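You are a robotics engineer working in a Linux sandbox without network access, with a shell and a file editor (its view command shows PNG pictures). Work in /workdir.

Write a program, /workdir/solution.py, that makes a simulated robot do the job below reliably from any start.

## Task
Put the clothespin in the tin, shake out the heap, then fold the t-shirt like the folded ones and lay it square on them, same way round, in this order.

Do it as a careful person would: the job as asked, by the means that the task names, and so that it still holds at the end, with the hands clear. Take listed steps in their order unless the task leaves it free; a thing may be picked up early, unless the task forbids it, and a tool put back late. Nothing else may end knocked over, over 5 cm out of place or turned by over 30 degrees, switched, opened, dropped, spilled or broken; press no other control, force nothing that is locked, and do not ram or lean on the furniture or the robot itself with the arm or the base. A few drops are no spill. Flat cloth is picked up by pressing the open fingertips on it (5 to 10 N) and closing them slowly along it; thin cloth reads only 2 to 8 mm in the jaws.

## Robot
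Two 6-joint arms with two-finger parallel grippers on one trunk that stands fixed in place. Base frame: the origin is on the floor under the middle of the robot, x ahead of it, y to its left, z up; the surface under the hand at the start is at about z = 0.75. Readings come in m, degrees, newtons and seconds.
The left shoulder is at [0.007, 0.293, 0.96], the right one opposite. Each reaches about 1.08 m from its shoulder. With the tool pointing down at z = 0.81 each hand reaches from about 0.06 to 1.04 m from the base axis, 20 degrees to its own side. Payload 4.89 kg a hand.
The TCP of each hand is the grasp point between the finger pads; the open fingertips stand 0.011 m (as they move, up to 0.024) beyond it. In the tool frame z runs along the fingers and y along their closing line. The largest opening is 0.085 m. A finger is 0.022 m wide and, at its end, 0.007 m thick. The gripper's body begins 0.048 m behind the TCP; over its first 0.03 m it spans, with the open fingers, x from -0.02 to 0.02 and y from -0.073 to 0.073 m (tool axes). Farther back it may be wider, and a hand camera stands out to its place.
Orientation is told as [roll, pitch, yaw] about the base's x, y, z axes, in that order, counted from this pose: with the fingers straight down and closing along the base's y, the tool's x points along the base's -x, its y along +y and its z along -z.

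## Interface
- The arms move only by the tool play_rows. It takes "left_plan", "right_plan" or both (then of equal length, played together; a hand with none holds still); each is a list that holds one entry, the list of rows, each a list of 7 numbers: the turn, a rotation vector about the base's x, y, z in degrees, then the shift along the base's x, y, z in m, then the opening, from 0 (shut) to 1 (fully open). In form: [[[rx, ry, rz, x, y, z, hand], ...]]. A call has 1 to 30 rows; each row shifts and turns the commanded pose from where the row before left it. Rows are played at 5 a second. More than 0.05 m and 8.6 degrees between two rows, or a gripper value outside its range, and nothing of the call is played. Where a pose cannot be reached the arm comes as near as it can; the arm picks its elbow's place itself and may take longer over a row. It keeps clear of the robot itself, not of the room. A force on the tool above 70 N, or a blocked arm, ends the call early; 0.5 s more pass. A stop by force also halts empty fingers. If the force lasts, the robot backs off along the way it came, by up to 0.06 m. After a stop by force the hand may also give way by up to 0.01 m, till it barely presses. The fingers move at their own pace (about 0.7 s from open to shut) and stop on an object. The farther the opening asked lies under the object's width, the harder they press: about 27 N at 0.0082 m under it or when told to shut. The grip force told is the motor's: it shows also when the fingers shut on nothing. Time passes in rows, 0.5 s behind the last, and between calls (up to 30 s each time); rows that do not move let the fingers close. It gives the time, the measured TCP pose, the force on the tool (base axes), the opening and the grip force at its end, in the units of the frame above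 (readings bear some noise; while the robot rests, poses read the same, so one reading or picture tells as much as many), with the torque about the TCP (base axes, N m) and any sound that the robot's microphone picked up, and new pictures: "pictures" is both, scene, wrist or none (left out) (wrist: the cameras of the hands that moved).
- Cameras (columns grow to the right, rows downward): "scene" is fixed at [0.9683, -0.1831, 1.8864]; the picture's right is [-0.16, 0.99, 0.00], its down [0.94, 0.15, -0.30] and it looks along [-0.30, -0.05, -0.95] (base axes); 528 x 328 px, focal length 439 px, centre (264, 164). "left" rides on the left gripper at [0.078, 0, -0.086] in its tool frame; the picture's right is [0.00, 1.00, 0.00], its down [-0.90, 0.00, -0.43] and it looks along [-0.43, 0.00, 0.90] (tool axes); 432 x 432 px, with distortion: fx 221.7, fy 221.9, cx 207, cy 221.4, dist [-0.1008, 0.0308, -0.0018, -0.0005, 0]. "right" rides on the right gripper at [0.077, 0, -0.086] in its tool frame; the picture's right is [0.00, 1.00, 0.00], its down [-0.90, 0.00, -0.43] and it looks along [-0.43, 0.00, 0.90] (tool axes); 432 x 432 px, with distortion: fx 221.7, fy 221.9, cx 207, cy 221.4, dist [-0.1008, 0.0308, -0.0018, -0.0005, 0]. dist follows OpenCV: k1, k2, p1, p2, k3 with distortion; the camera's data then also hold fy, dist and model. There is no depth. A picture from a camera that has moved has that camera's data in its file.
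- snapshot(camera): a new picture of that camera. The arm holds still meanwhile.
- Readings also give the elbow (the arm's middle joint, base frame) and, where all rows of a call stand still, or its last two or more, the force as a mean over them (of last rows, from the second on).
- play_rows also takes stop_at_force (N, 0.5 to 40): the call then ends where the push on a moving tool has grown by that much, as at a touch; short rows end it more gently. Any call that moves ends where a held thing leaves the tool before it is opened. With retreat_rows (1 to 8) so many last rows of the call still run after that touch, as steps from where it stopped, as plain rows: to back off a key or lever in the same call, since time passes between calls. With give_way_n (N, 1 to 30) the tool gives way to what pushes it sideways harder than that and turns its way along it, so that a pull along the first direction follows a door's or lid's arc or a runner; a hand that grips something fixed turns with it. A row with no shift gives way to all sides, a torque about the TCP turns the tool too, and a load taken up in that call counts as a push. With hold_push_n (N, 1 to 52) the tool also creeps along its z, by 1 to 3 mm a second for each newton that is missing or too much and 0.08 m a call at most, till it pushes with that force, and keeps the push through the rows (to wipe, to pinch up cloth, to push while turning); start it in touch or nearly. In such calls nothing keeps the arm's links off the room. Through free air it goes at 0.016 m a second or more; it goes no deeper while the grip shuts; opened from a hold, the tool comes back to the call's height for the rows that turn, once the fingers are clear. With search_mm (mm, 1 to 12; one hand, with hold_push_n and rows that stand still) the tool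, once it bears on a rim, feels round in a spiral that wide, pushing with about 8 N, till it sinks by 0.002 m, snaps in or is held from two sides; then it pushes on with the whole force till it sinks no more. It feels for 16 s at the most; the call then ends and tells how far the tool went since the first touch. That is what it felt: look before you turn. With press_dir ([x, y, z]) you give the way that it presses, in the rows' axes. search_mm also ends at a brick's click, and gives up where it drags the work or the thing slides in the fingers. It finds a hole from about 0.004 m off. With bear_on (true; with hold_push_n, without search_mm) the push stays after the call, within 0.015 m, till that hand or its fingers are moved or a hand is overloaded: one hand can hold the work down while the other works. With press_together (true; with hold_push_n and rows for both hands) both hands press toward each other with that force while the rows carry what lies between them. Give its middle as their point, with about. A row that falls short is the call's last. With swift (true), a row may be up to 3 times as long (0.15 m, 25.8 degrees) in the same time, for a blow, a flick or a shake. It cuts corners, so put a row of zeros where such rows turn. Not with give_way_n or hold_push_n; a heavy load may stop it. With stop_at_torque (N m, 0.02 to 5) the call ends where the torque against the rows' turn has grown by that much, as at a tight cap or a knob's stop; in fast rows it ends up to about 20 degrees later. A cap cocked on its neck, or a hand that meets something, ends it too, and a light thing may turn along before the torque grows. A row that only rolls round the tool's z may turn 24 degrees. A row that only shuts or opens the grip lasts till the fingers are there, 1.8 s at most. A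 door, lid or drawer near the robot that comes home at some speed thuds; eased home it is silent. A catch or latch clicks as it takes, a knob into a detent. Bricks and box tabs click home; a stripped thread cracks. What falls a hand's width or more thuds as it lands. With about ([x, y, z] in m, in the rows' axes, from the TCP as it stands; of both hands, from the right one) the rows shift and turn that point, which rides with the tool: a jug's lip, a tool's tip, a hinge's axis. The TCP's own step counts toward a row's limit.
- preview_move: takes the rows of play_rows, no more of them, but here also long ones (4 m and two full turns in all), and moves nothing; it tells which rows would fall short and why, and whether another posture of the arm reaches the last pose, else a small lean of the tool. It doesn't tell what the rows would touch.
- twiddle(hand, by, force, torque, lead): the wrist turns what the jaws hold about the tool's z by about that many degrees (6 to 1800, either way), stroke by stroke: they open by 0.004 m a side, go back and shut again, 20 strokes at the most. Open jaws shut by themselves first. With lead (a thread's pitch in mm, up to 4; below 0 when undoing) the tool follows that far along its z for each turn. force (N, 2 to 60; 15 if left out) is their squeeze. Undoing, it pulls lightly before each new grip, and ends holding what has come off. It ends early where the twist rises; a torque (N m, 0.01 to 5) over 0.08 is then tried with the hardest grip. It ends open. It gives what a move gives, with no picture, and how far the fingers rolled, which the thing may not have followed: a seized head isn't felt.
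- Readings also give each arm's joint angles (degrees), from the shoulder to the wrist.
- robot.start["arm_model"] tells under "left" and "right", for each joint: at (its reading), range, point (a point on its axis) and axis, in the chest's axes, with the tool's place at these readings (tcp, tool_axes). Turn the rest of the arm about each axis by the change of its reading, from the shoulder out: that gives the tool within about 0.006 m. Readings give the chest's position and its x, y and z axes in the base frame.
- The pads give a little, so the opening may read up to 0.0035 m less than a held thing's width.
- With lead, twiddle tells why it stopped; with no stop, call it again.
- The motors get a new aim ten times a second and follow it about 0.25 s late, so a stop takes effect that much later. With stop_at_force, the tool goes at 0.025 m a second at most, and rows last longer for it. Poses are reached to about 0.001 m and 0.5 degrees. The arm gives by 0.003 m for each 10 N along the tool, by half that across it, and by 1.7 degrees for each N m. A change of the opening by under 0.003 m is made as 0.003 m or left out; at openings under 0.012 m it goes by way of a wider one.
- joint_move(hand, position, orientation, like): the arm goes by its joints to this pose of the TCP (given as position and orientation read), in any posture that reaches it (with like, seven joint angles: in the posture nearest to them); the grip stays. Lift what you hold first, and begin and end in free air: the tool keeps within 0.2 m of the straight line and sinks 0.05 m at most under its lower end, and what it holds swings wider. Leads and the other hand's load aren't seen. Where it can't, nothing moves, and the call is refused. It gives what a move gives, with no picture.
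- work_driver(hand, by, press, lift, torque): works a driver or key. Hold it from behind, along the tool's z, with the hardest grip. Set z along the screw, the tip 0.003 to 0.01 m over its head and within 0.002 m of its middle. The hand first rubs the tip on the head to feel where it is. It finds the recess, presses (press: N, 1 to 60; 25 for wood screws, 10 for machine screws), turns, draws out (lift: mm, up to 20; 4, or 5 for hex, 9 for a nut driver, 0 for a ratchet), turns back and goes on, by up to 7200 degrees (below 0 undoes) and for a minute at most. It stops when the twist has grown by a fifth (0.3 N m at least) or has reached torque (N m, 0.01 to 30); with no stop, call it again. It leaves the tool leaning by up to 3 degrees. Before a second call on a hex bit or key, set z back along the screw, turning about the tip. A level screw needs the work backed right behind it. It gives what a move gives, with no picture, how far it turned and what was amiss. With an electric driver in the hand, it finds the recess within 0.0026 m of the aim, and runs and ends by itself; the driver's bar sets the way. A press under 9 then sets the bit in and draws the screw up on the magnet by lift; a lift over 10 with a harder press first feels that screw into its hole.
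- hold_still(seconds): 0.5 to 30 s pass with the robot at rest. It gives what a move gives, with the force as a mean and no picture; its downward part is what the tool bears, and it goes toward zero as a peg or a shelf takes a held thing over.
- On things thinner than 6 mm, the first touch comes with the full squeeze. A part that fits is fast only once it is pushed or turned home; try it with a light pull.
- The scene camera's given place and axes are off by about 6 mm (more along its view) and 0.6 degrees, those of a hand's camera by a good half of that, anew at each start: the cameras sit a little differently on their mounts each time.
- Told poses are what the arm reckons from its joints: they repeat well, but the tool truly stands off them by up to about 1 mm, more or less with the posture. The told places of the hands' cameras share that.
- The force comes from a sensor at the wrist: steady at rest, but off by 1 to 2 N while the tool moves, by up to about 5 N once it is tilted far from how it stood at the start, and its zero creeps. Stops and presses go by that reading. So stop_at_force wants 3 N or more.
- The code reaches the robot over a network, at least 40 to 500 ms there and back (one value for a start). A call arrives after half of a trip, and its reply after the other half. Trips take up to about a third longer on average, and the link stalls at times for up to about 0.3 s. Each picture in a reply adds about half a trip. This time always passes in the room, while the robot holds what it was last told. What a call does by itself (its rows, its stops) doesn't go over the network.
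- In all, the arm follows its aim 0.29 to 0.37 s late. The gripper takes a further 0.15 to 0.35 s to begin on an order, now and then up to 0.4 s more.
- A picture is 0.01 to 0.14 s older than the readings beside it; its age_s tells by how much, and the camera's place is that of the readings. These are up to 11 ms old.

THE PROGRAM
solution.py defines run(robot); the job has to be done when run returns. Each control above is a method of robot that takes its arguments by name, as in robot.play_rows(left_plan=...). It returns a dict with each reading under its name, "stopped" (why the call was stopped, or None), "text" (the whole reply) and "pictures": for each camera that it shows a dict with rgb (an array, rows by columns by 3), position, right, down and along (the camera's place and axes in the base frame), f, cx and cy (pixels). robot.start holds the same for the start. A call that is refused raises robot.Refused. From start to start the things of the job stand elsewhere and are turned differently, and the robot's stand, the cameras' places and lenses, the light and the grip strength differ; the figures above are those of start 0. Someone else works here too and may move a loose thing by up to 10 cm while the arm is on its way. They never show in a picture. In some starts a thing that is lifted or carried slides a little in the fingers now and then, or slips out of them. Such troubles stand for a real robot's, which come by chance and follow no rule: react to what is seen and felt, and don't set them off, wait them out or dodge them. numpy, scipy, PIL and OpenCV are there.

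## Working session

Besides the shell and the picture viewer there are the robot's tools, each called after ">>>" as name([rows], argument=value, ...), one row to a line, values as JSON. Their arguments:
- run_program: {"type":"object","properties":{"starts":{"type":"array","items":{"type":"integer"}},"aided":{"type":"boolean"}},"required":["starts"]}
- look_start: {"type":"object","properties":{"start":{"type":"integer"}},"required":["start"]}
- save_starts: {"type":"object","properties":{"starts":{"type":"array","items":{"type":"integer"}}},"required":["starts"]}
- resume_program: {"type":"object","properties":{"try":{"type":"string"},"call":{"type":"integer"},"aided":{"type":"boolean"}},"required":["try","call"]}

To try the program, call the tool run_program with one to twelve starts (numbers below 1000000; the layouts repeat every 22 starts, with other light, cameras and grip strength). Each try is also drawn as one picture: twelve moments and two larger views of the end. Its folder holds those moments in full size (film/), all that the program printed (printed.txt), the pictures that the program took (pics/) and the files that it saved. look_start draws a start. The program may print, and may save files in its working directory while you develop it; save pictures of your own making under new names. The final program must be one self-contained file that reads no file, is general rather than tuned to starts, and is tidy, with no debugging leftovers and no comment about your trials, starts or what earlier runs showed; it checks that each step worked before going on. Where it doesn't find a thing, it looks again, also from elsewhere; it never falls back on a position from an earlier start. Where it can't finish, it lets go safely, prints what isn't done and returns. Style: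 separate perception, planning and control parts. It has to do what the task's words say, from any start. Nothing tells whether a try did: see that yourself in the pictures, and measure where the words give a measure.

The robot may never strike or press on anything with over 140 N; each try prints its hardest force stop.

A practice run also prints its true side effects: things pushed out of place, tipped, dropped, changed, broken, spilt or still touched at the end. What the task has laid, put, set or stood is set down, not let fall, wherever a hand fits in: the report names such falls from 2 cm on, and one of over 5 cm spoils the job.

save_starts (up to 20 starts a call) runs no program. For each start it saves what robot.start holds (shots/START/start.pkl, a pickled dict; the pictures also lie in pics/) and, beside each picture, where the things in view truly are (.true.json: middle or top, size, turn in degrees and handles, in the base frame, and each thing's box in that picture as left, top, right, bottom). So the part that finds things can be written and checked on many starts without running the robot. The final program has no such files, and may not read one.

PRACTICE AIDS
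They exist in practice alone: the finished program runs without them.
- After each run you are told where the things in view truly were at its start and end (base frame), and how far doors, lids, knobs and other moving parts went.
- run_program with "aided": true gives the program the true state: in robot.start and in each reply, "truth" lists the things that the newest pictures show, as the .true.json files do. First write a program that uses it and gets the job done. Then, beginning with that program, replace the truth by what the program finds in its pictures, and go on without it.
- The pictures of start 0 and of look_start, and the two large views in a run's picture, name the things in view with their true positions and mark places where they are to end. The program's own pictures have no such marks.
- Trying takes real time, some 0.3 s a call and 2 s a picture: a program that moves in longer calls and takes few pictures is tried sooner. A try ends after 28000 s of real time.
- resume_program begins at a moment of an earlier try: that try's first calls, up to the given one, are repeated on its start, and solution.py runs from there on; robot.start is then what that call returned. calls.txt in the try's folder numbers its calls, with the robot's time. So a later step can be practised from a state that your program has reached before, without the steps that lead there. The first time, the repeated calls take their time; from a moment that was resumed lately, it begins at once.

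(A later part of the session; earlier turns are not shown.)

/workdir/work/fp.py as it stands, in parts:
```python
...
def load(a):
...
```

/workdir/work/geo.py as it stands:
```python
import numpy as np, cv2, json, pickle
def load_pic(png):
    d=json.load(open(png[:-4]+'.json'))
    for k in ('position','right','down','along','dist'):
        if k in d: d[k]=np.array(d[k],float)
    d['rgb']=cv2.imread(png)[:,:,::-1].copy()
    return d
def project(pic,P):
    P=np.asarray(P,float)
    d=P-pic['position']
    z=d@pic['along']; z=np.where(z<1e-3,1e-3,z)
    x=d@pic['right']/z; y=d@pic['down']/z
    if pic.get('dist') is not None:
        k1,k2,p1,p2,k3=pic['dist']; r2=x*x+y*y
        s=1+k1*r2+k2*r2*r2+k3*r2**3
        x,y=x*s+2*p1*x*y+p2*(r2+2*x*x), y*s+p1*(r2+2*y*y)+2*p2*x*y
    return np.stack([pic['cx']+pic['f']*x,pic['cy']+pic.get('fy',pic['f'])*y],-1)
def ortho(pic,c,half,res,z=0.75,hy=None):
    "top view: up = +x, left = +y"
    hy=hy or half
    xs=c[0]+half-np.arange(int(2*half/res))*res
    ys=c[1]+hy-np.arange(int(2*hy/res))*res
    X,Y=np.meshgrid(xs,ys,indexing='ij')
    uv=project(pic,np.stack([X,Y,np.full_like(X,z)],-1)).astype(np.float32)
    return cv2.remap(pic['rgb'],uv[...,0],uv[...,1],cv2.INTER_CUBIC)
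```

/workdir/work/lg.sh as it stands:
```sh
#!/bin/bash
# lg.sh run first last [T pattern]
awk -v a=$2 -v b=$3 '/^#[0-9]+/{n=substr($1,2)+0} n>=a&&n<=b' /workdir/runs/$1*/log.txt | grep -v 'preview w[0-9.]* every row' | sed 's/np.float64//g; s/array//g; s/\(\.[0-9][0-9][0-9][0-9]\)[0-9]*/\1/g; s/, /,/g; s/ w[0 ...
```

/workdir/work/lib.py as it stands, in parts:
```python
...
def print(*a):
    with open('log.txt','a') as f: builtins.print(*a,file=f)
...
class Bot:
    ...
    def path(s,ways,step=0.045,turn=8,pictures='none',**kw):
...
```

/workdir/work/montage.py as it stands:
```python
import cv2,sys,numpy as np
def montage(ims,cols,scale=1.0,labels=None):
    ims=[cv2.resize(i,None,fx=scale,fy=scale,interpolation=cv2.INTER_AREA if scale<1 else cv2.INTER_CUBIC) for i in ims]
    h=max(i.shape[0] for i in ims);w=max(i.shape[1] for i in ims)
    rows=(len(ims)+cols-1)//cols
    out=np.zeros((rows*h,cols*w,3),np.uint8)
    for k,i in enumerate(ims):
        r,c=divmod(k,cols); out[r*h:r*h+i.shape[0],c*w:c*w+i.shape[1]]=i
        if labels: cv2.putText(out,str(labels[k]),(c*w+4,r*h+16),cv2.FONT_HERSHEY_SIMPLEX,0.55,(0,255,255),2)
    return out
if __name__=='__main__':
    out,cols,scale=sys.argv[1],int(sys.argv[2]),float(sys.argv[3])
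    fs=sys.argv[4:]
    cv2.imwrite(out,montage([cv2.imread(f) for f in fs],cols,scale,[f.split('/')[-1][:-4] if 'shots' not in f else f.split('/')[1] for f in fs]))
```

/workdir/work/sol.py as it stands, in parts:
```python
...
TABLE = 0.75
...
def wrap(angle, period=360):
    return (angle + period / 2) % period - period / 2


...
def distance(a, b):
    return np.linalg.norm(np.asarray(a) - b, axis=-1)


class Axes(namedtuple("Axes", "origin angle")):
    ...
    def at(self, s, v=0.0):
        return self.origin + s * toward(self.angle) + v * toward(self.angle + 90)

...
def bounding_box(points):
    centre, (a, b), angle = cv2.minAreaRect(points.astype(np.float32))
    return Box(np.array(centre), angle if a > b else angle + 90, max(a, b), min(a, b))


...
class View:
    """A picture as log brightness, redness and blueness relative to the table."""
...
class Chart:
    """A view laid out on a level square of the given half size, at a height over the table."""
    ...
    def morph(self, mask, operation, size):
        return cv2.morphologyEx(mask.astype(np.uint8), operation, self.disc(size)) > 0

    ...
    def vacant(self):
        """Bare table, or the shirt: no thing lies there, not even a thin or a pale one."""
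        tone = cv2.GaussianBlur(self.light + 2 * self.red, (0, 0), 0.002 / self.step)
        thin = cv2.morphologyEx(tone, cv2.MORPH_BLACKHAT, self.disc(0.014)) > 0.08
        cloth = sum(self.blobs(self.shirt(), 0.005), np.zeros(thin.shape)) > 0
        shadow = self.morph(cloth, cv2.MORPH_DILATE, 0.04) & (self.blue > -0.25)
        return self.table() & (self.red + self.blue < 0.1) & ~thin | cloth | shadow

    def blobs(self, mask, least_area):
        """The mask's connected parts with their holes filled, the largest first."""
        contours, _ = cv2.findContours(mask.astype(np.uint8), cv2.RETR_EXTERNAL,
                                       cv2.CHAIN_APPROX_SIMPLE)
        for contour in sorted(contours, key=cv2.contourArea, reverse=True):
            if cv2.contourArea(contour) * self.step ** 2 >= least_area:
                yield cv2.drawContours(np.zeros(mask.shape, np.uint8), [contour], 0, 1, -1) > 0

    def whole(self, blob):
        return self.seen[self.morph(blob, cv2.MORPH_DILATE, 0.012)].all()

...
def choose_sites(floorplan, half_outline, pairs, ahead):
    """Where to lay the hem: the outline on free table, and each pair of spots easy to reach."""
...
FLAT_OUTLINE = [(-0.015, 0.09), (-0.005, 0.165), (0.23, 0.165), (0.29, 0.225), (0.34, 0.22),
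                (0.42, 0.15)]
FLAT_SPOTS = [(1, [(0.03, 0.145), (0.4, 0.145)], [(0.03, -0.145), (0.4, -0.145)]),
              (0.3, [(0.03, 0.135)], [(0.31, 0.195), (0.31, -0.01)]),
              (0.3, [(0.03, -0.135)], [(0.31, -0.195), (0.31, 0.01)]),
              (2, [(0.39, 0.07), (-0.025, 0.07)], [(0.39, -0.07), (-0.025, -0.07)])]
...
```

```bash
cd /workdir; grep -v "^      T" runs/053_start273/log.txt | cut -c1-330 | grep -A6 "^#14[89] \|^#15[01] " | head -12; ls runs/053_start273/pics | grep png | tr '\n' ' '; cat work/zoom.py work/fp.py
```

```text
#148 snapshot {'camera': 'left'} view<look<look<locate
  * area 0.072432 hem Axes(origin=array([0.696, 0.176]), angle=70)
  * body Box(centre=array([0.675, 0.324]), angle=np.float64(108.21401309814075), length=np.float64(0.4194392779552335), width=np.float64(0.21342719070645969)) 0.809117570332153 False
#149 preview w13.7 every row is in reach
#150 preview w0.9 every row is in reach
#151 365.5 w4 n17 travel<pinch<open_out L [0.573, 0.224, 0.851] [0, 0, 160] F[0.9, 0.1, 0.5] o0.0452 R [0.822, 0.142, 0.854] [0, 20, 175] F[-0.3, -1.9, 2.8] o0.0461 
#152 snapshot {'camera': 'left'} view<pinch<open_out
#153 snapshot {'camera': 'right'} view<pinch<open_out
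#154 368.1 w1 n30 draw<pinch<open_out L [0.574, 0.225, 0.849] [0, 0, 169] F[0.6, 0.1, 1.7] o0.0452 R [0.822, 0.142, 0.851] [0, 20, 175] F[-1.1, -0.4, 2.6] o0.0461 
      > left hand out of reach, approached as far as the arm can: row 2 (row 2: joint 6 at its end (1 is at the shoulder); short by 0.002 m and 7.0 degrees)
  * trouble: the hands were held up
#155 369.9 w1 n4 let_go<fold L [0.574, 0.225, 0.922] [0, 0, 169] F[0.3, 0.0, 0.1] o0.0400 R [0.822, 0.142, 0.92] [0, 20, 175] F[-0.6, -0.7, 1.2] o0.0396 
000_left.png 000_right.png 000_scene.png 003_left.png 007_left.png 010_left.png 017_left.png 024_left.png 028_right.png 036_left.png 040_left.png 044_left.png 047_left.png 051_left.png 056_left.png 065_left.png 069_left.png 074_left.png 075_right.png 090_left.png 096_left.png 097_right.png 111_left.png 114_left.png 118_right.png 119_left.png 128_left.png 132_right.png 133_left.png 139_left.png 144_right.png 145_left.png 158_left.png 161_left.png 165_left.png 166_right.png 179_left.png 184_left.png 185_right.png "zoom.py z png..."
import sys,glob; sys.path.insert(0,'/workdir/work')
from geo import *; from montage import montage; import sol
ims=[];lab=[]
for a in sys.argv[1:]:
    run,k,z=a.split(':'); z=float(z); f=sorted(glob.glob('/workdir/runs/'+run+'*/pics/*.png'))[int(k)]
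    p=load_pic(f); v=sol.View(p,0.085); al=p['along']; c=(p['position']+al*(0.75-p['position'][2])/al[2])[:2]-(0.13,0)
    pts=sol.find_shirt(v,c,0.45,z); c=np.round((pts.min(0)+pts.max(0))/2,2) if pts is not None else c
    im=ortho(p,c,0.16,0.001,0.75+z)[:,:,::-1].copy(); im=np.clip(im*(190/np.percentile(im,90)),0,255).astype(np.uint8)
    ims.append(im); lab.append('%s %s %.2f %.2f'%(run,k,*c))
cv2.imwrite('/workdir/work/o.png',montage(ims,min(5,len(ims)),1,lab))
"fp.py runs: floorplan as the program saw it"
import sys,glob,re; sys.path.insert(0,'/workdir/work')
from geo import *; from montage import montage; import sol
from sol import *
def load(a):
    d=glob.glob('/workdir/runs/'+a+'*')[0]; lines=open(d+'/log.txt').read().split('\n')
    snaps=[i for i,l in enumerate(lines) if 'snapshot' in l and l.startswith('#')]
    fs=[f for f in sorted(glob.glob(d+'/pics/*.png')) if '/000_' not in f][-len(snaps):]
    ip=[i for i,l in enumerate(lines) if l.startswith('  * pile')][0]
    k0=max(j for j,s in enumerate(snaps) if s<ip); k1=max(j for j,s in enumerate(snaps) if 'survey' in lines[s])
    vs=[View(load_pic(f),0.085) for f in fs[k0:k1+1]]
    pc=np.array([float(x) for x in re.search(r'\[(.*?)\]',lines[ip]).group(1).split(',')])
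    for v in vs[::-1][2:]:
        p=find_shirt(v,v.middle(),0.5)
        if p is not None: break
    c=p.mean(0)+0.45*(pc-p.mean(0))
    return Floorplan(vs,c),vs,c,p,pc
if __name__=='__main__':
    ims=[];lab=[]
    for a in sys.argv[1:]:
        f,vs,c,p,pc=load(a)
        im=np.dstack([(255*(1-f.crowding)).astype(np.uint8)]*3).copy()
        for i,site in enumerate(itertools.islice(choose_sites(f,FLAT_OUTLINE,FLAT_SPOTS,0),1)):
            P=np.array([site.at(*q) for q in FLAT_OUTLINE+[(s,-v) for s,v in FLAT_OUTLINE[::-1]]]); print(a,site)
            cv2.polylines(im,[np.round((P-f.xy[0,0])/f.step)[:,::-1].astype(np.int32)],True,(0,0,255))
        ims.append(cv2.resize(im[::-1,::-1],(300,300),interpolation=cv2.INTER_NEAREST)); lab.append(a[-3:])
    cv2.imwrite('/workdir/work/o.png',montage(ims,min(5,len(ims)),1,lab))
```

```bash
cd /workdir; python3 - <<'E'
import sys; sys.path.insert(0,'work')
from montage import montage
import cv2,glob
d='runs/053_start273/pics/'
fs=['114_left.png','118_right.png','119_left.png']
ims=[cv2.imread(d+f) for f in fs]
d='runs/053_start264/pics/'
print([f.split('/')[-1] for f in sorted(glob.glob(d+'*.png'))])
cv2.imwrite('work/o.png',montage(ims,3,1,fs))
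E
bash work/lg.sh 053_start264 40 100 | cut -c1-200 | grep -v "^      >" | head -70
```

```text
['000_left.png', '000_right.png', '000_scene.png', '003_right.png', '006_right.png', '010_right.png', '016_right.png', '023_right.png', '027_right.png', '035_left.png', '039_right.png', '042_right.png', '045_right.png', '049_left.png', '054_left.png', '055_right.png', '070_right.png', '075_left.png', '076_right.png', '090_right.png', '093_right.png', '098_right.png', '099_left.png', '107_right.png', '112_left.png', '113_right.png', '121_right.png', '125_left.png', '126_right.png', '135_right.png', '138_right.png', '153_right.png', '156_right.png', '160_right.png', '164_left.png', '165_right.png', '174_right.png', '182_right.png']
#41 43.4 n4 travel<look<look L [0.726,0.151,1.174] [0,7,0] F[0.3,-0.2,-1.2] o0.0851 R [0.52,-0.398,1.06] [0,0,0] F[0.2,-0.3,0.5] o0.0851 
#42 snapshot {'camera': 'left'} view<look<look<locate
  * area 0.0294 hem None
#45 46.9 n7 travel<pinch<open_out L [0.761,0.203,0.853] [0,0,-87] F[0.0,-0.3,-0.2] o0.0511 R [0.568,0.082,0.853] [0,0,-56] F[0.0,-0.1,1.3] o0.0514 
#46 snapshot {'camera': 'left'} view<pinch<open_out
#47 snapshot {'camera': 'right'} view<pinch<open_out
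#48 48.6 n4 draw<pinch<open_out L [0.761,0.202,0.774] [0,0,-87] F[-0.3,-0.5,4.4] o0.0511 R [0.57,0.082,0.775] [1,0,-55] F[0.5,0.4,6.6] o0.0522 
#49 50.7 n3 draw<pinch<open_out L [0.735,0.2,0.777] [0,0,-87] F[1.2,0.1,3.9] o0.0024 R [0.591,0.097,0.779] [0,0,-55] F[1.2,0.5,5.5] o0.0038 
#50 55.6 n21 draw<hang_and_lay<open_out L [0.652,-0.154,1.202] [-9,-8,5] F[1.0,0.0,-1.4] o0.0024 R [0.674,-0.374,1.203] [0,0,5] F[-0.2,0.8,0.7] o0.0035 
#51 61.1 n4 pull_taut<hang_and_lay<open_out L [0.642,-0.042,1.203] [-9,-8,6] F[1.0,-3.1,-0.8] o0.0024 R [0.685,-0.484,1.202] [0,0,5] F[0.0,2.8,0.3] o0.0035 STOP stopped in row 4 (left hand): the force
#52 62.0 n1 draw<pull_taut<hang_and_lay L [0.643,-0.052,1.203] [-9,-8,6] F[0.8,-1.4,-1.3] o0.0024 R [0.683,-0.474,1.204] [0,0,5] F[-0.6,1.2,0.2] o0.0032 
#53 66.9 n17 shake<hang_and_lay<open_out L [0.643,-0.052,1.203] [-9,-8,6] F[0.3,-1.5,-0.7] o0.0024 R [0.683,-0.474,1.203] [0,0,5] F[-0.1,1.2,1.2] o0.0035 
#54 71.7 n16 draw<hang_and_lay<open_out L [0.864,-0.041,0.794] [-3,-5,5] F[0.2,-0.6,-0.8] o0.0024 R [0.902,-0.45,0.795] [0,0,5] F[-0.2,0.6,1.0] o0.0035 
#55 74.4 n6 draw<hang_and_lay<open_out L [0.892,-0.036,0.89] [-8,-12,6] F[0.2,-0.2,-0.7] o0.0395 R [0.932,-0.447,0.891] [0,0,5] F[-0.2,-0.6,0.6] o0.0395 
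#57 76.8 n7 travel<look<look L [0.52,0.3,1.06] [0,0,0] F[0.0,-0.6,-0.5] o0.0851 R [0.781,-0.263,1.178] [0,5,0] F[-0.3,0.3,0.1] o0.0851 
#58 snapshot {'camera': 'right'} view<look<look<locate
  * area 0.0907 hem Axes(origin=([ 0.651,-0.301]),angle=8)
  * body Box(centre=([ 0.773,-0.286]),angle=(6.6326),length=(0.2700),width=(0.3190)) 1.0536 False
#61 98.9 n7 travel<pinch<open_out L [0.638,-0.162,0.852] [0,0,98] F[0.2,0.3,-1.1] o0.0451 R [0.677,-0.437,0.851] [0,0,98] F[-0.3,0.0,0.6] o0.0458 
#62 snapshot {'camera': 'left'} view<pinch<open_out
#63 snapshot {'camera': 'right'} view<pinch<open_out
#64 100.6 n4 draw<pinch<open_out L [0.638,-0.163,0.773] [0,0,98] F[-0.3,0.7,5.1] o0.0455 R [0.678,-0.436,0.773] [0,0,98] F[-0.9,0.4,5.6] o0.0458 
#65 101.9 n3 draw<pinch<open_out L [0.66,-0.16,0.776] [0,0,98] F[-1.4,-1.2,5.8] o0.0024 R [0.7,-0.433,0.776] [0,0,98] F[-1.6,0.0,5.1] o0.0032 
#66 105.9 n16 draw<hang_and_lay<open_out L [0.813,-0.06,1.231] [-18,22,106] F[1.2,-0.6,-0.9] o0.0024 R [0.902,-0.308,1.233] [-20,4,109] F[0.1,-0.3,0.4] o0.0032 
#67 108.0 n3 pull_taut<hang_and_lay<open_out L [0.805,-0.035,1.231] [-18,22,106] F[2.4,-2.9,-1.6] o0.0024 R [0.911,-0.332,1.232] [-19,4,110] F[-0.4,2.1,0.0] o0.0032 STOP stopped in row 1 (left hand): 
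#68 108.8 n1 draw<pull_taut<hang_and_lay L [0.808,-0.044,1.231] [-18,22,106] F[1.3,-1.0,-0.3] o0.0024 R [0.908,-0.323,1.232] [-19,4,109] F[1.1,0.2,-0.5] o0.0032 
#69 111.4 n8 shake<hang_and_lay<open_out L [0.808,-0.044,1.23] [-18,22,106] F[1.1,-0.9,-0.7] o0.0024 R [0.908,-0.323,1.232] [-21,4,109] F[0.0,-0.5,-0.2] o0.0032 
#70 116.0 n20 draw<hang_and_lay<open_out L [0.554,-0.146,0.786] [-25,0,110] F[0.6,-0.6,0.2] o0.0024 R [0.653,-0.417,0.786] [-25,0,110] F[0.7,-1.0,1.0] o0.0028 
#71 117.9 n6 draw<hang_and_lay<open_out L [0.526,-0.156,0.884] [-25,0,110] F[0.1,-0.1,0.0] o0.0333 R [0.626,-0.428,0.884] [-25,0,110] F[0.0,-1.1,0.0] o0.0329 
#73 120.6 n9 travel<look<look L [0.521,0.301,1.06] [0,0,0] F[0.7,-0.2,-0.6] o0.0851 R [0.756,-0.251,1.175] [0,7,0] F[-0.6,0.4,0.5] o0.0851 
#74 snapshot {'camera': 'right'} view<look<look<locate
#76 122.0 n2 travel<look<look L [0.52,0.299,1.06] [0,0,0] F[0.4,-0.2,-1.2] o0.0851 R [0.706,-0.265,1.282] [1,2,0] F[0.1,-0.4,-0.3] o0.0851 
#77 snapshot {'camera': 'right'} view<look<look<locate
  * area 0.1394 hem Axes(origin=([ 0.597,-0.284]),angle=20)
  * body Box(centre=([ 0.79 ,-0.217]),angle=(18.5686),length=(0.4253),width=(0.3216)) 1.0193 False
#80 126.6 n7 travel<pinch<move_cloth L [0.874,-0.003,0.855] [0,-10,19] F[0.6,-0.3,0.0] o0.0448 R [0.564,-0.136,0.852] [0,0,19] F[-0.1,0.6,0.6] o0.0430 
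#81 snapshot {'camera': 'right'} view<pinch<move_cloth
#82 snapshot {'camera': 'left'} view<pinch<move_cloth
#83 128.4 n4 draw<pinch<move_cloth L [0.875,-0.004,0.775] [0,-10,19] F[-0.9,0.2,4.5] o0.0451 R [0.564,-0.134,0.774] [0,0,19] F[-1.2,0.4,6.6] o0.0430 
#84 129.7 n3 draw<pinch<move_cloth L [0.881,-0.025,0.778] [0,-10,19] F[0.1,1.0,3.7] o0.0032 R [0.571,-0.155,0.776] [0,0,18] F[0.2,1.2,4.2] o0.0028 
#85 132.7 n7 lay<move_cloth<fold_side L [0.914,-0.142,0.786] [-19,-24,23] F[0.7,-0.2,0.3] o0.0032 R [0.6,-0.24,0.787] [30,0,18] F[-2.0,-0.1,0.7] o0.0028 
#86 134.6 n6 draw<lay<move_cloth L [0.922,-0.167,0.883] [-31,-28,26] F[1.4,-0.7,-0.4] o0.0318 R [0.608,-0.269,0.886] [30,0,18] F[-2.6,-0.2,0.1] o0.0297 
#88 137.4 n9 travel<look<look L [0.52,0.333,1.06] [0,0,0] F[0.4,-0.7,-1.2] o0.0851 R [0.809,-0.23,1.184] [2,1,0] F[-0.4,0.1,0.4] o0.0851 
#89 snapshot {'camera': 'right'} view<look<look<locate
  * bulge 0.0009
#92 143.4 n18 travel<pinch<move_cloth L [0.639,-0.41,0.854] [0,36,154] F[0.7,0.0,0.0] o0.0430 R [0.919,-0.382,0.852] [0,-10,19] F[-0.1,-0.6,0.3] o0.0444 
#93 snapshot {'camera': 'left'} view<pinch<move_cloth
#94 snapshot {'camera': 'right'} view<pinch<move_cloth
#95 145.2 n4 draw<pinch<move_cloth L [0.639,-0.411,0.776] [0,35,154] F[1.2,-0.7,1.7] o0.0437 R [0.919,-0.382,0.776] [0,-10,19] F[0.6,-1.0,5.1] o0.0444 
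#96 146.5 n3 draw<pinch<move_cloth L [0.647,-0.392,0.777] [0,35,154] F[0.6,-2.2,6.8] o0.0024 R [0.912,-0.362,0.778] [0,-10,18] F[-0.4,-2.1,5.5] o0.0024 
#97 149.6 n12 lay<move_cloth<fold_side L [0.63,-0.308,0.785] [22,-21,-121] F[1.7,-0.4,-0.2] o0.0024 R [0.861,-0.196,0.79] [0,0,18] F[-0.7,0.6,1.4] o0.0024 
#98 151.4 n6 draw<lay<move_cloth L [0.62,-0.282,0.886] [22,-21,-120] F[1.0,-0.6,-1.9] o0.0304 R [0.85,-0.168,0.889] [0,0,19] F[0.0,0.1,0.4] o0.0325 
#100 154.0 n9 travel<look<look L [0.52,0.3,1.06] [0,0,0] F[-0.1,-0.6,-0.8] o0.0851 R [0.816,-0.265,1.184] [1,0,0] F[-0.1,-0.1,0.9] o0.0851 
```

View /workdir/work/o.png

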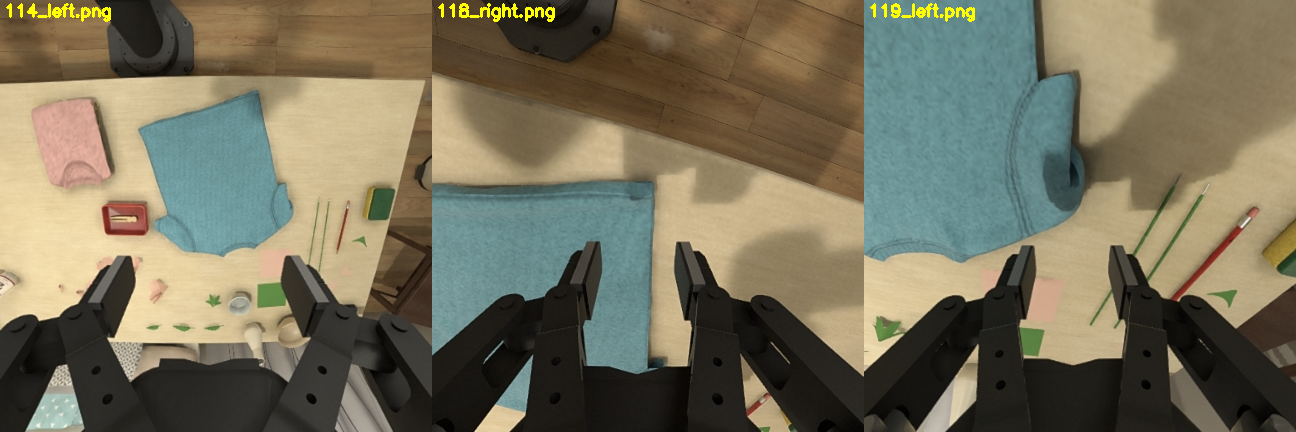

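```bash
cd /workdir; python3 - <<'E'
import sys; sys.path.insert(0,'work')
from geo import *
from montage import montage
import cv2,glob
d='runs/053_start264/pics/'
fs=['035_left.png','049_left.png','070_right.png','090_right.png','093_right.png','099_left.png','107_right.png','121_right.png','153_right.png','182_right.png']
ims=[]
for f in fs:
    im=ortho(load_pic(d+f),(0.9,0.0),0.3,0.002,0.752)[:,:,::-1].copy(); ims.append(im)
cv2.imwrite('work/o.png',montage(ims,5,1,fs))
E
```

```text
(no output)
```

View /workdir/work/o.png

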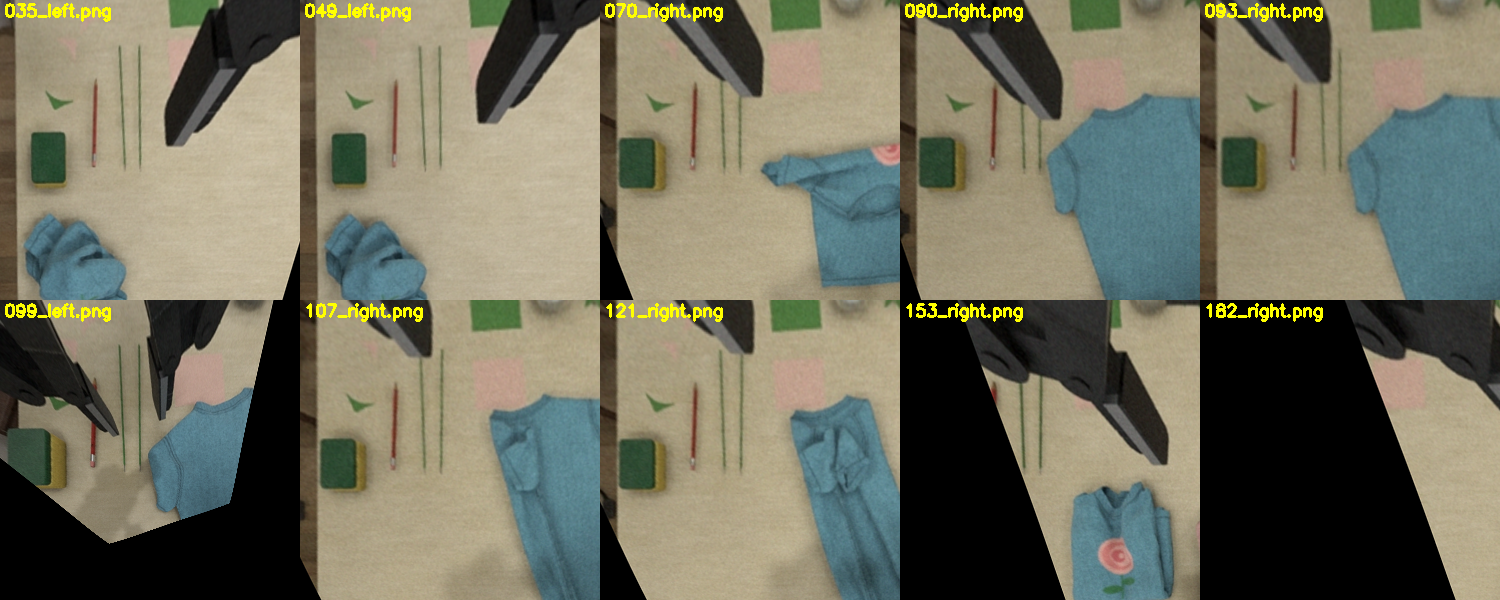

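```bash
cd /workdir; ls runs/053_start264 runs/053_start264/film; cat runs/053_start264/printed.txt | head; python3 - <<'E'
import sys; sys.path.insert(0,'work')
from geo import *
from montage import montage
import cv2,glob
d='runs/053_start264/pics/'
fs=['035_left.png','039_right.png','042_right.png','045_right.png','070_right.png','093_right.png','121_right.png','138_right.png']
ims=[]
for f in fs:
    im=ortho(load_pic(d+f),(1.05,-0.2),0.55,0.003,0.752)[:,:,::-1].copy(); ims.append(im)
cv2.imwrite('work/o.png',montage(ims,4,1,fs))
E
```

```text
runs/053_start264:
calls.txt
film
film.png
log.txt
pics
printed.txt
sol_copy.txt
solution.py

runs/053_start264/film:
00_0s.png
01_18s.png
02_31s.png
03_47s.png
04_61s.png
05_96s.png
06_108s.png
07_133s.png
08_151s.png
09_185s.png
10_206s.png
11_244s.png
```

View /workdir/work/o.png

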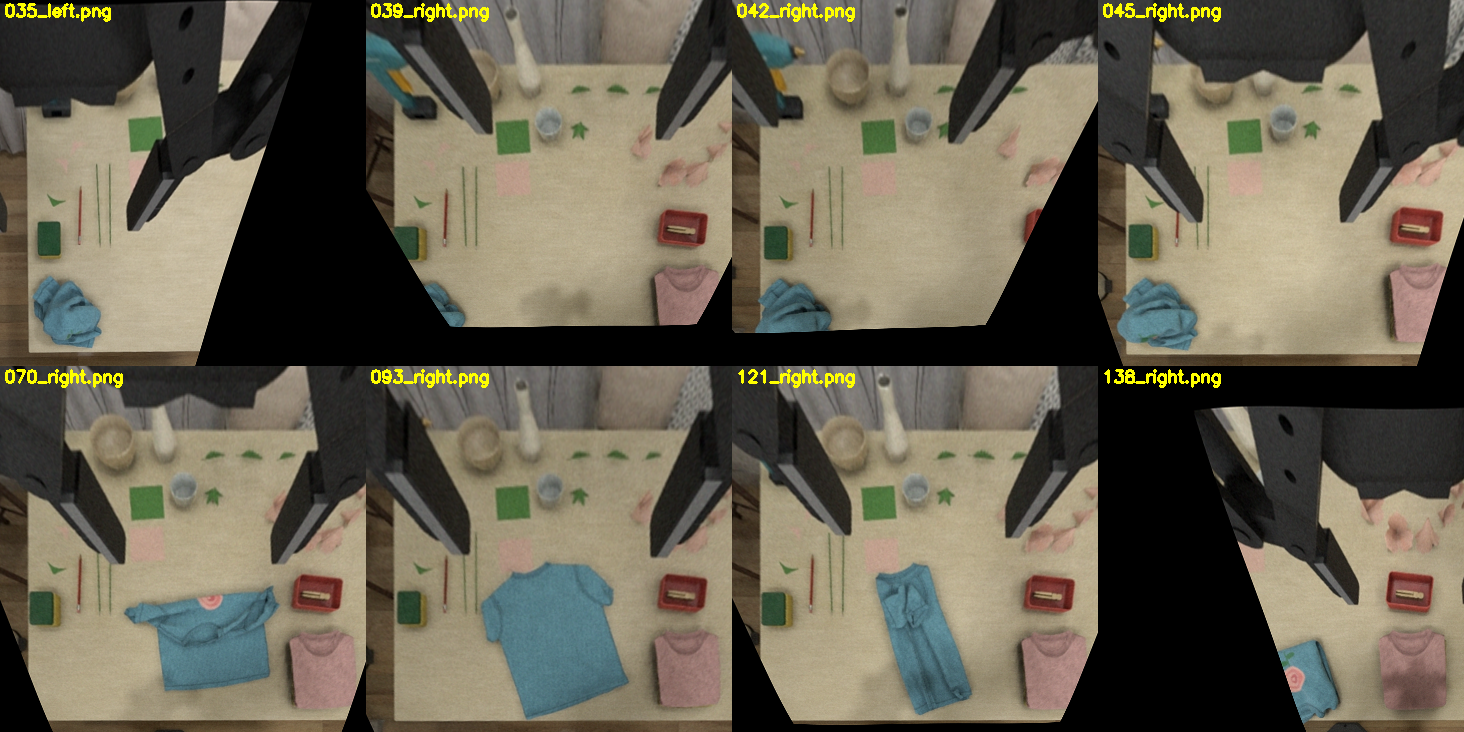

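```bash
cd /workdir; python3 - <<'E'
import sys; sys.path.insert(0,'work')
from geo import *
from montage import montage
import cv2,glob
d='runs/053_start264/pics/'
fs=['042_right.png','070_right.png','093_right.png','099_left.png','107_right.png','121_right.png']
ims=[]
for f in fs:
    im=ortho(load_pic(d+f),(0.98,0.02),0.15,0.00075,0.752)[:,:,::-1].copy()
    for k in range(0,400,40): im[k,::8]=(255,0,0); im[::8,k]=(255,0,0)
    ims.append(im)
a=cv2.imread('runs/053_start264/film/00_0s.png'); b=cv2.imread('runs/053_start264/film/11_244s.png')
print(a.shape)
for im in (a,b): ims.append(cv2.resize(im[228:328,250:400],(400,400),interpolation=cv2.INTER_CUBIC))
cv2.imwrite('work/o.png',montage(ims,4,1,fs+['0','end']))
E
```

```text
(400, 640, 3)
```

View /workdir/work/o.png

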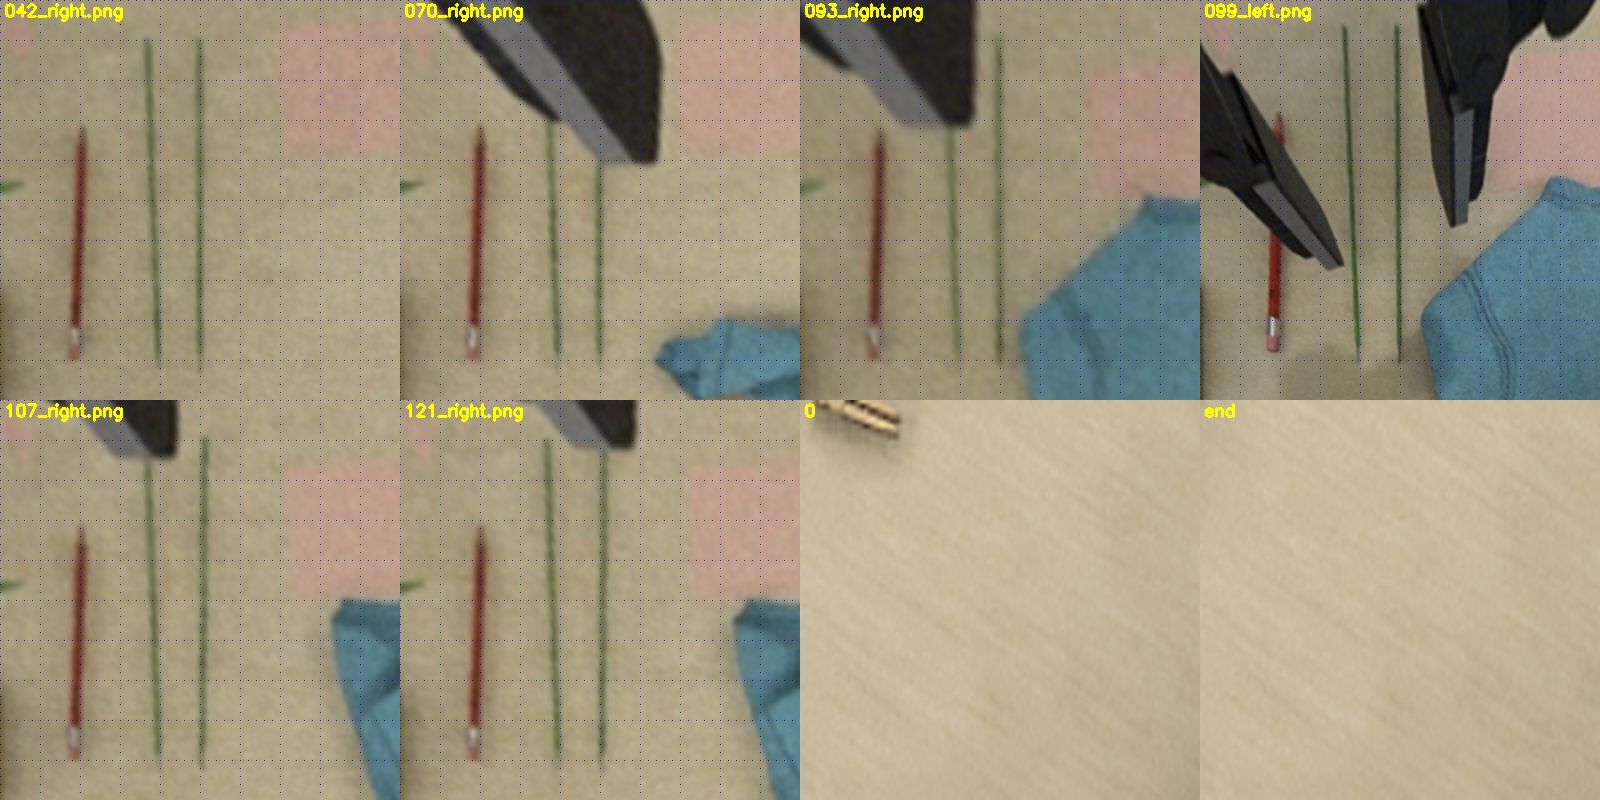

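```bash
cd /workdir; W=260 bash work/lg.sh 053_start267 38 95 | grep -v "snapshot\|look<look" | head -50
```

```text
#38 38.0 n3 feel_height<survey R [0.352,-0.38,0.803] [0,2,0] F[0.2,-0.1,-0.6] o0.0847 STOP stopped in row 3 (right hand): the force on the tool changed by as much as was asked; the commanded pose now lies on the row's line,as far along as the tool got
      > stopped in row 3 (right hand): the force on the tool changed by as much as was asked; the commanded pose now lies on the row's line,as far along as the tool got
#39 39.1 n2 draw<feel_height<survey R [0.35,-0.38,0.87] [0,0,0] F[0.3,-0.2,-0.4] o0.0847 
  * pile Box(centre=([ 0.351,-0.38 ]),angle=(9.6198),length=(0.2256),width=(0.1881)) 0.0424
  * area 0.0291 hem None
#57 54.7 n9 travel<pinch<open_out L [0.398,0.416,0.852] [0,0,-58] F[-0.3,-0.2,0.4] o0.0524 R [0.252,0.248,0.854] [0,10,-52] F[0.0,-0.1,-0.6] o0.0521 
#60 56.7 n4 draw<pinch<open_out L [0.398,0.417,0.819] [0,0,-58] F[0.1,-0.4,0.5] o0.0524 R [0.252,0.248,0.85] [0,10,-52] F[-0.2,-0.1,-0.6] o0.0521 
      > right hand out of reach,approached as far as the arm can: row 1 (row 1: the arm would meet the other arm; short by 0.028 m and 0.0 degrees)
  * trouble: the hands were held up
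#61 58.4 n5 let_go<fold L [0.398,0.416,0.923] [0,0,-58] F[-0.1,-0.2,0.0] o0.0403 R [0.252,0.248,0.922] [0,10,-52] F[0.2,0.1,-0.9] o0.0399 
  * area 0.0292 hem None
#67 64.2 n9 travel<pinch<open_out L [0.399,0.415,0.853] [0,0,-58] F[0.3,-0.2,0.4] o0.0521 R [0.252,0.248,0.854] [0,10,-52] F[0.5,-0.1,-1.0] o0.0524 
#70 65.4 n4 draw<pinch<open_out L [0.399,0.416,0.82] [0,0,-59] F[-0.8,0.1,0.5] o0.0521 R [0.253,0.248,0.84] [0,10,-52] F[-0.3,-0.3,-0.4] o0.0524 
      > right hand out of reach,approached as far as the arm can: row 1 (row 1: the arm would meet the other arm; short by 0.019 m and 0.0 degrees)
  * trouble: the hands were held up
#71 67.0 n5 let_go<fold L [0.399,0.415,0.922] [0,0,-58] F[0.1,-0.5,0.0] o0.0399 R [0.253,0.248,0.922] [0,10,-52] F[-0.1,0.1,-0.5] o0.0403 
  * area 0.0292 hem None
#77 73.7 n9 travel<pinch<open_out L [0.399,0.415,0.853] [0,0,-58] F[0.1,-0.3,0.3] o0.0521 R [0.252,0.248,0.854] [-1,10,-52] F[-0.2,0.2,-0.1] o0.0524 
#80 74.8 n4 draw<pinch<open_out L [0.4,0.415,0.819] [0,0,-58] F[0.1,0.1,0.2] o0.0521 R [0.252,0.248,0.845] [-1,10,-52] F[0.4,-0.1,-0.7] o0.0524 
      > right hand out of reach,approached as far as the arm can: row 1 (row 1: the arm would meet the other arm; short by 0.024 m and 0.0 degrees)
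  * trouble: the hands were held up
#81 76.6 n5 let_go<fold L [0.4,0.415,0.922] [0,0,-58] F[-0.6,-0.2,0.0] o0.0399 R [0.252,0.247,0.923] [0,10,-52] F[-0.3,-0.3,-1.0] o0.0403 
  * area 0.0291 hem None
#87 83.4 n9 travel<pinch<open_out L [0.399,0.415,0.852] [0,0,-59] F[-0.1,-0.3,-0.1] o0.0521 R [0.252,0.247,0.855] [0,10,-52] F[0.0,-0.1,-0.7] o0.0524 
#90 84.5 n4 draw<pinch<open_out L [0.399,0.415,0.82] [0,0,-59] F[-0.3,-0.3,0.3] o0.0524 R [0.253,0.247,0.848] [0,10,-52] F[-0.3,-0.1,-0.7] o0.0524 
      > right hand out of reach,approached as far as the arm can: row 1 (row 1: the arm would meet the other arm; short by 0.026 m and 0.0 degrees)
  * trouble: the hands were held up
#91 86.2 n5 let_go<fold L [0.399,0.414,0.922] [0,0,-59] F[-0.6,-0.1,-0.2] o0.0403 R [0.253,0.247,0.922] [0,10,-52] F[0.0,-0.1,-1.1] o0.0403 
  * area 0.0291 hem None
```

```bash
cd /workdir; cat > work/paper.py <<'E'
import sys,glob,re; sys.path.insert(0,'/workdir/work')
from geo import *; import sol
from sol import *
EDGE={0:(.54,.255),1:(.49,.105),2:(.49,.405),3:(.19,.505),4:(.19,.705),5:(.34,.555),6:(.39,.305),7:(.39,.405),8:(.39,.405),9:(.34,.855),10:(.54,.355),11:(.59,.405),12:(.34,.355),13:(.44,.355),14:(.29,.405),15:(.44,.455),17:(.44,.455),16:(.49,.505),18:(.49,.505),19:(.39,.505),20:(.29,.905),21:(.39,.355)}
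if __name__=='__main__':
  for pat in sys.argv[1:]:
    for d in sorted(glob.glob('/workdir/runs/'+pat+'*')):
        n=int(d.split('start')[1]); xe,ye=EDGE[n%22]; c=np.array([xe+.53,ye-.345]); out=[]
        for f in sorted(glob.glob(d+'/pics/*.png')):
            if 'scene' in f: continue
            p=load_pic(f)
            if p['position'][2]<1.1: continue
            ch=Chart(View(p,0.085),c,0.16,0.001)
            for b in ch.blobs(ch.morph(ch.seen&(ch.red>0.07)&(ch.red<0.3)&(ch.light>-0.5),cv2.MORPH_OPEN,0.01),0.008):
                bx=bounding_box(ch.xy[b])
                if ch.whole(b) and bx.length<0.12: out.append((int(f.split('/')[-1][:3]),bx.centre-c,wrap(bx.angle,90)))
        if out: print(d[14:],'L%d'%(n%22),'first',out[0][0],np.round(out[0][1],3),round(out[0][2]),'last',out[-1][0],np.round(out[-1][1],3),round(out[-1][2]),'moved %.3f'%distance(out[0][1],out[-1][1]))
E
python3 work/paper.py 053 049 048 041
```

```text
053_start264 L0 first 0 [0.004 0.003] 3 last 156 [-0.035 -0.007] 3 moved 0.041
053_start265 L1 first 203 [-0.001  0.   ] -4 last 203 [-0.001  0.   ] -4 moved 0.000
053_start266 L2 first 0 [ 0.008 -0.003] 3 last 112 [-0.004 -0.   ] 2 moved 0.013
053_start267 L3 first 6 [-0.003  0.001] 5 last 215 [-0.047 -0.01 ] -11 moved 0.045
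053_start270 L6 first 0 [0.    0.001] 3 last 46 [ 0.001 -0.001] 4 moved 0.002
053_start273 L9 first 0 [-0.006  0.002] 4 last 161 [-0.001 -0.001] 4 moved 0.005
053_start277 L13 first 39 [-0.     0.001] 3 last 43 [-0.001  0.001] 3 moved 0.001
053_start278 L14 first 42 [-0.001  0.002] 4 last 46 [-0.003 -0.004] 4 moved 0.007
049_start233 L13 first 0 [ 0.001 -0.002] 2 last 44 [-0.006  0.008] 4 moved 0.011
049_start234 L14 first 43 [-0.001  0.   ] 4 last 46 [-0.009  0.   ] 4 moved 0.008
049_start235 L15 first 79 [0.001 0.009] 4 last 132 [-0.02   0.007] -5 moved 0.021
049_start236 L16 first 41 [-0.007  0.003] 4 last 48 [-0.006 -0.003] 3 moved 0.006
049_start239 L19 first 41 [ 0.002 -0.002] 4 last 44 [ 0.001 -0.003] 3 moved 0.002
049_start241 L21 first 0 [-0.002 -0.008] 4 last 47 [-0.002 -0.007] 4 moved 0.001
049_start244 L2 first 0 [-0.001 -0.001] 4 last 119 [-0.005 -0.004] 2 moved 0.005
049_start251 L9 first 0 [-0.001  0.001] 3 last 100 [-0.001 -0.   ] 3 moved 0.001
048_start222 L2 first 42 [0.001 0.003] 4 last 998 [ 0.093 -0.003] 0 moved 0.092
048_start224 L4 first 46 [-0.003 -0.002] 4 last 183 [-0.029 -0.011] -13 moved 0.027
048_start225 L5 first 42 [ 0.001 -0.007] 4 last 460 [-0.021 -0.003] -3 moved 0.022
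048_start226 L6 first 42 [ 0.001 -0.001] 5 last 137 [-0.009 -0.003] -8 moved 0.010
048_start227 L7 first 44 [-0.006 -0.005] 4 last 44 [-0.006 -0.005] 4 moved 0.000
048_start229 L9 first 0 [-0.002  0.002] 4 last 740 [-0.024 -0.062] -18 moved 0.068
048_start230 L10 first 45 [-0.006 -0.003] 5 last 345 [-0.047 -0.002] -4 moved 0.040
048_start232 L12 first 44 [-0.    -0.003] 4 last 208 [-0.015  0.   ] -8 moved 0.015
041_start174 L20 first 0 [ 0.008 -0.003] 3 last 66 [ 0.004 -0.003] 5 moved 0.005
041_start176 L0 first 39 [0.003 0.001] 4 last 163 [-0.084 -0.03 ] 13 moved 0.092
041_start177 L1 first 41 [-0.014 -0.012] 3 last 165 [-0.039 -0.023] 0 moved 0.027
041_start179 L3 first 44 [-0.005  0.001] 4 last 161 [-0.017 -0.003] -3 moved 0.012
041_start184 L8 first 45 [-0.004  0.004] 4 last 45 [-0.004  0.004] 4 moved 0.000
041_start187 L11 first 52 [ 0.001 -0.003] 3 last 124 [ 0.004 -0.002] 3 moved 0.003
```

```bash
cd /workdir; cat > work/fp2.py <<'E'
import sys,glob,re; sys.path.insert(0,'/workdir/work')
from geo import *; from montage import montage; import sol
from sol import *
from fp import load
ims=[];lab=[]
for a in sys.argv[1:]:
    f,vs,c,p,pc=load(a)
    free,nearest=False,np.inf
    for view in vs:
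        chart = Chart(view, c, 0.6, 0.0)
        camera = view.picture["position"]
        far = np.hypot(distance(chart.xy, camera[:2]), camera[2] - TABLE)
        closer = chart.morph(chart.seen, cv2.MORPH_ERODE, 0.02) & (far < nearest)
        free, nearest = np.where(closer, chart.vacant(), free), np.where(closer, far, nearest)
    im=np.dstack([(255*free).astype(np.uint8)]*3).copy()
    b=next(chart.blobs(chart.morph(free,cv2.MORPH_OPEN,0.02),0.1))
    hull=cv2.convexHull(np.argwhere(b)[:,::-1].astype(np.int32))
    cv2.polylines(im,[hull],True,(0,200,0),2)
    for i,site in enumerate(itertools.islice(choose_sites(f,FLAT_OUTLINE,FLAT_SPOTS,0),1)):
        P=np.array([site.at(*q) for q in FLAT_OUTLINE+[(s,-v) for s,v in FLAT_OUTLINE[::-1]]]); print(a,site)
        cv2.polylines(im,[np.round((P-chart.xy[0,0])/chart.step)[:,::-1].astype(np.int32)],True,(0,0,255),2)
    ims.append(cv2.resize(im[::-1,::-1],(400,400),interpolation=cv2.INTER_AREA)); lab.append(a[-3:])
cv2.imwrite('/workdir/work/o.png',montage(ims,min(4,len(ims)),1,lab))
E
python3 work/fp2.py 053_start264 053_start265 053_start266 053_start267 053_start270 053_start273 053_start277 053_start278
```

```text
053_start264 Axes(origin=array([ 0.6012943 , -0.32107679]), angle=25)
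053_start265 Axes(origin=array([ 0.55575044, -0.45757711]), angle=30)
053_start266 Axes(origin=array([ 0.53528647, -0.11221681]), angle=5)
053_start267 Axes(origin=array([ 0.27021   , -0.08175504]), angle=10)
053_start270 Axes(origin=array([ 0.43533887, -0.22406562]), angle=5)
053_start273 Axes(origin=array([0.38581184, 0.3829533 ]), angle=-5)
053_start277 Axes(origin=array([ 0.48677167, -0.16805664]), angle=5)
053_start278 Axes(origin=array([ 0.3425181 , -0.13219729]), angle=5)
```

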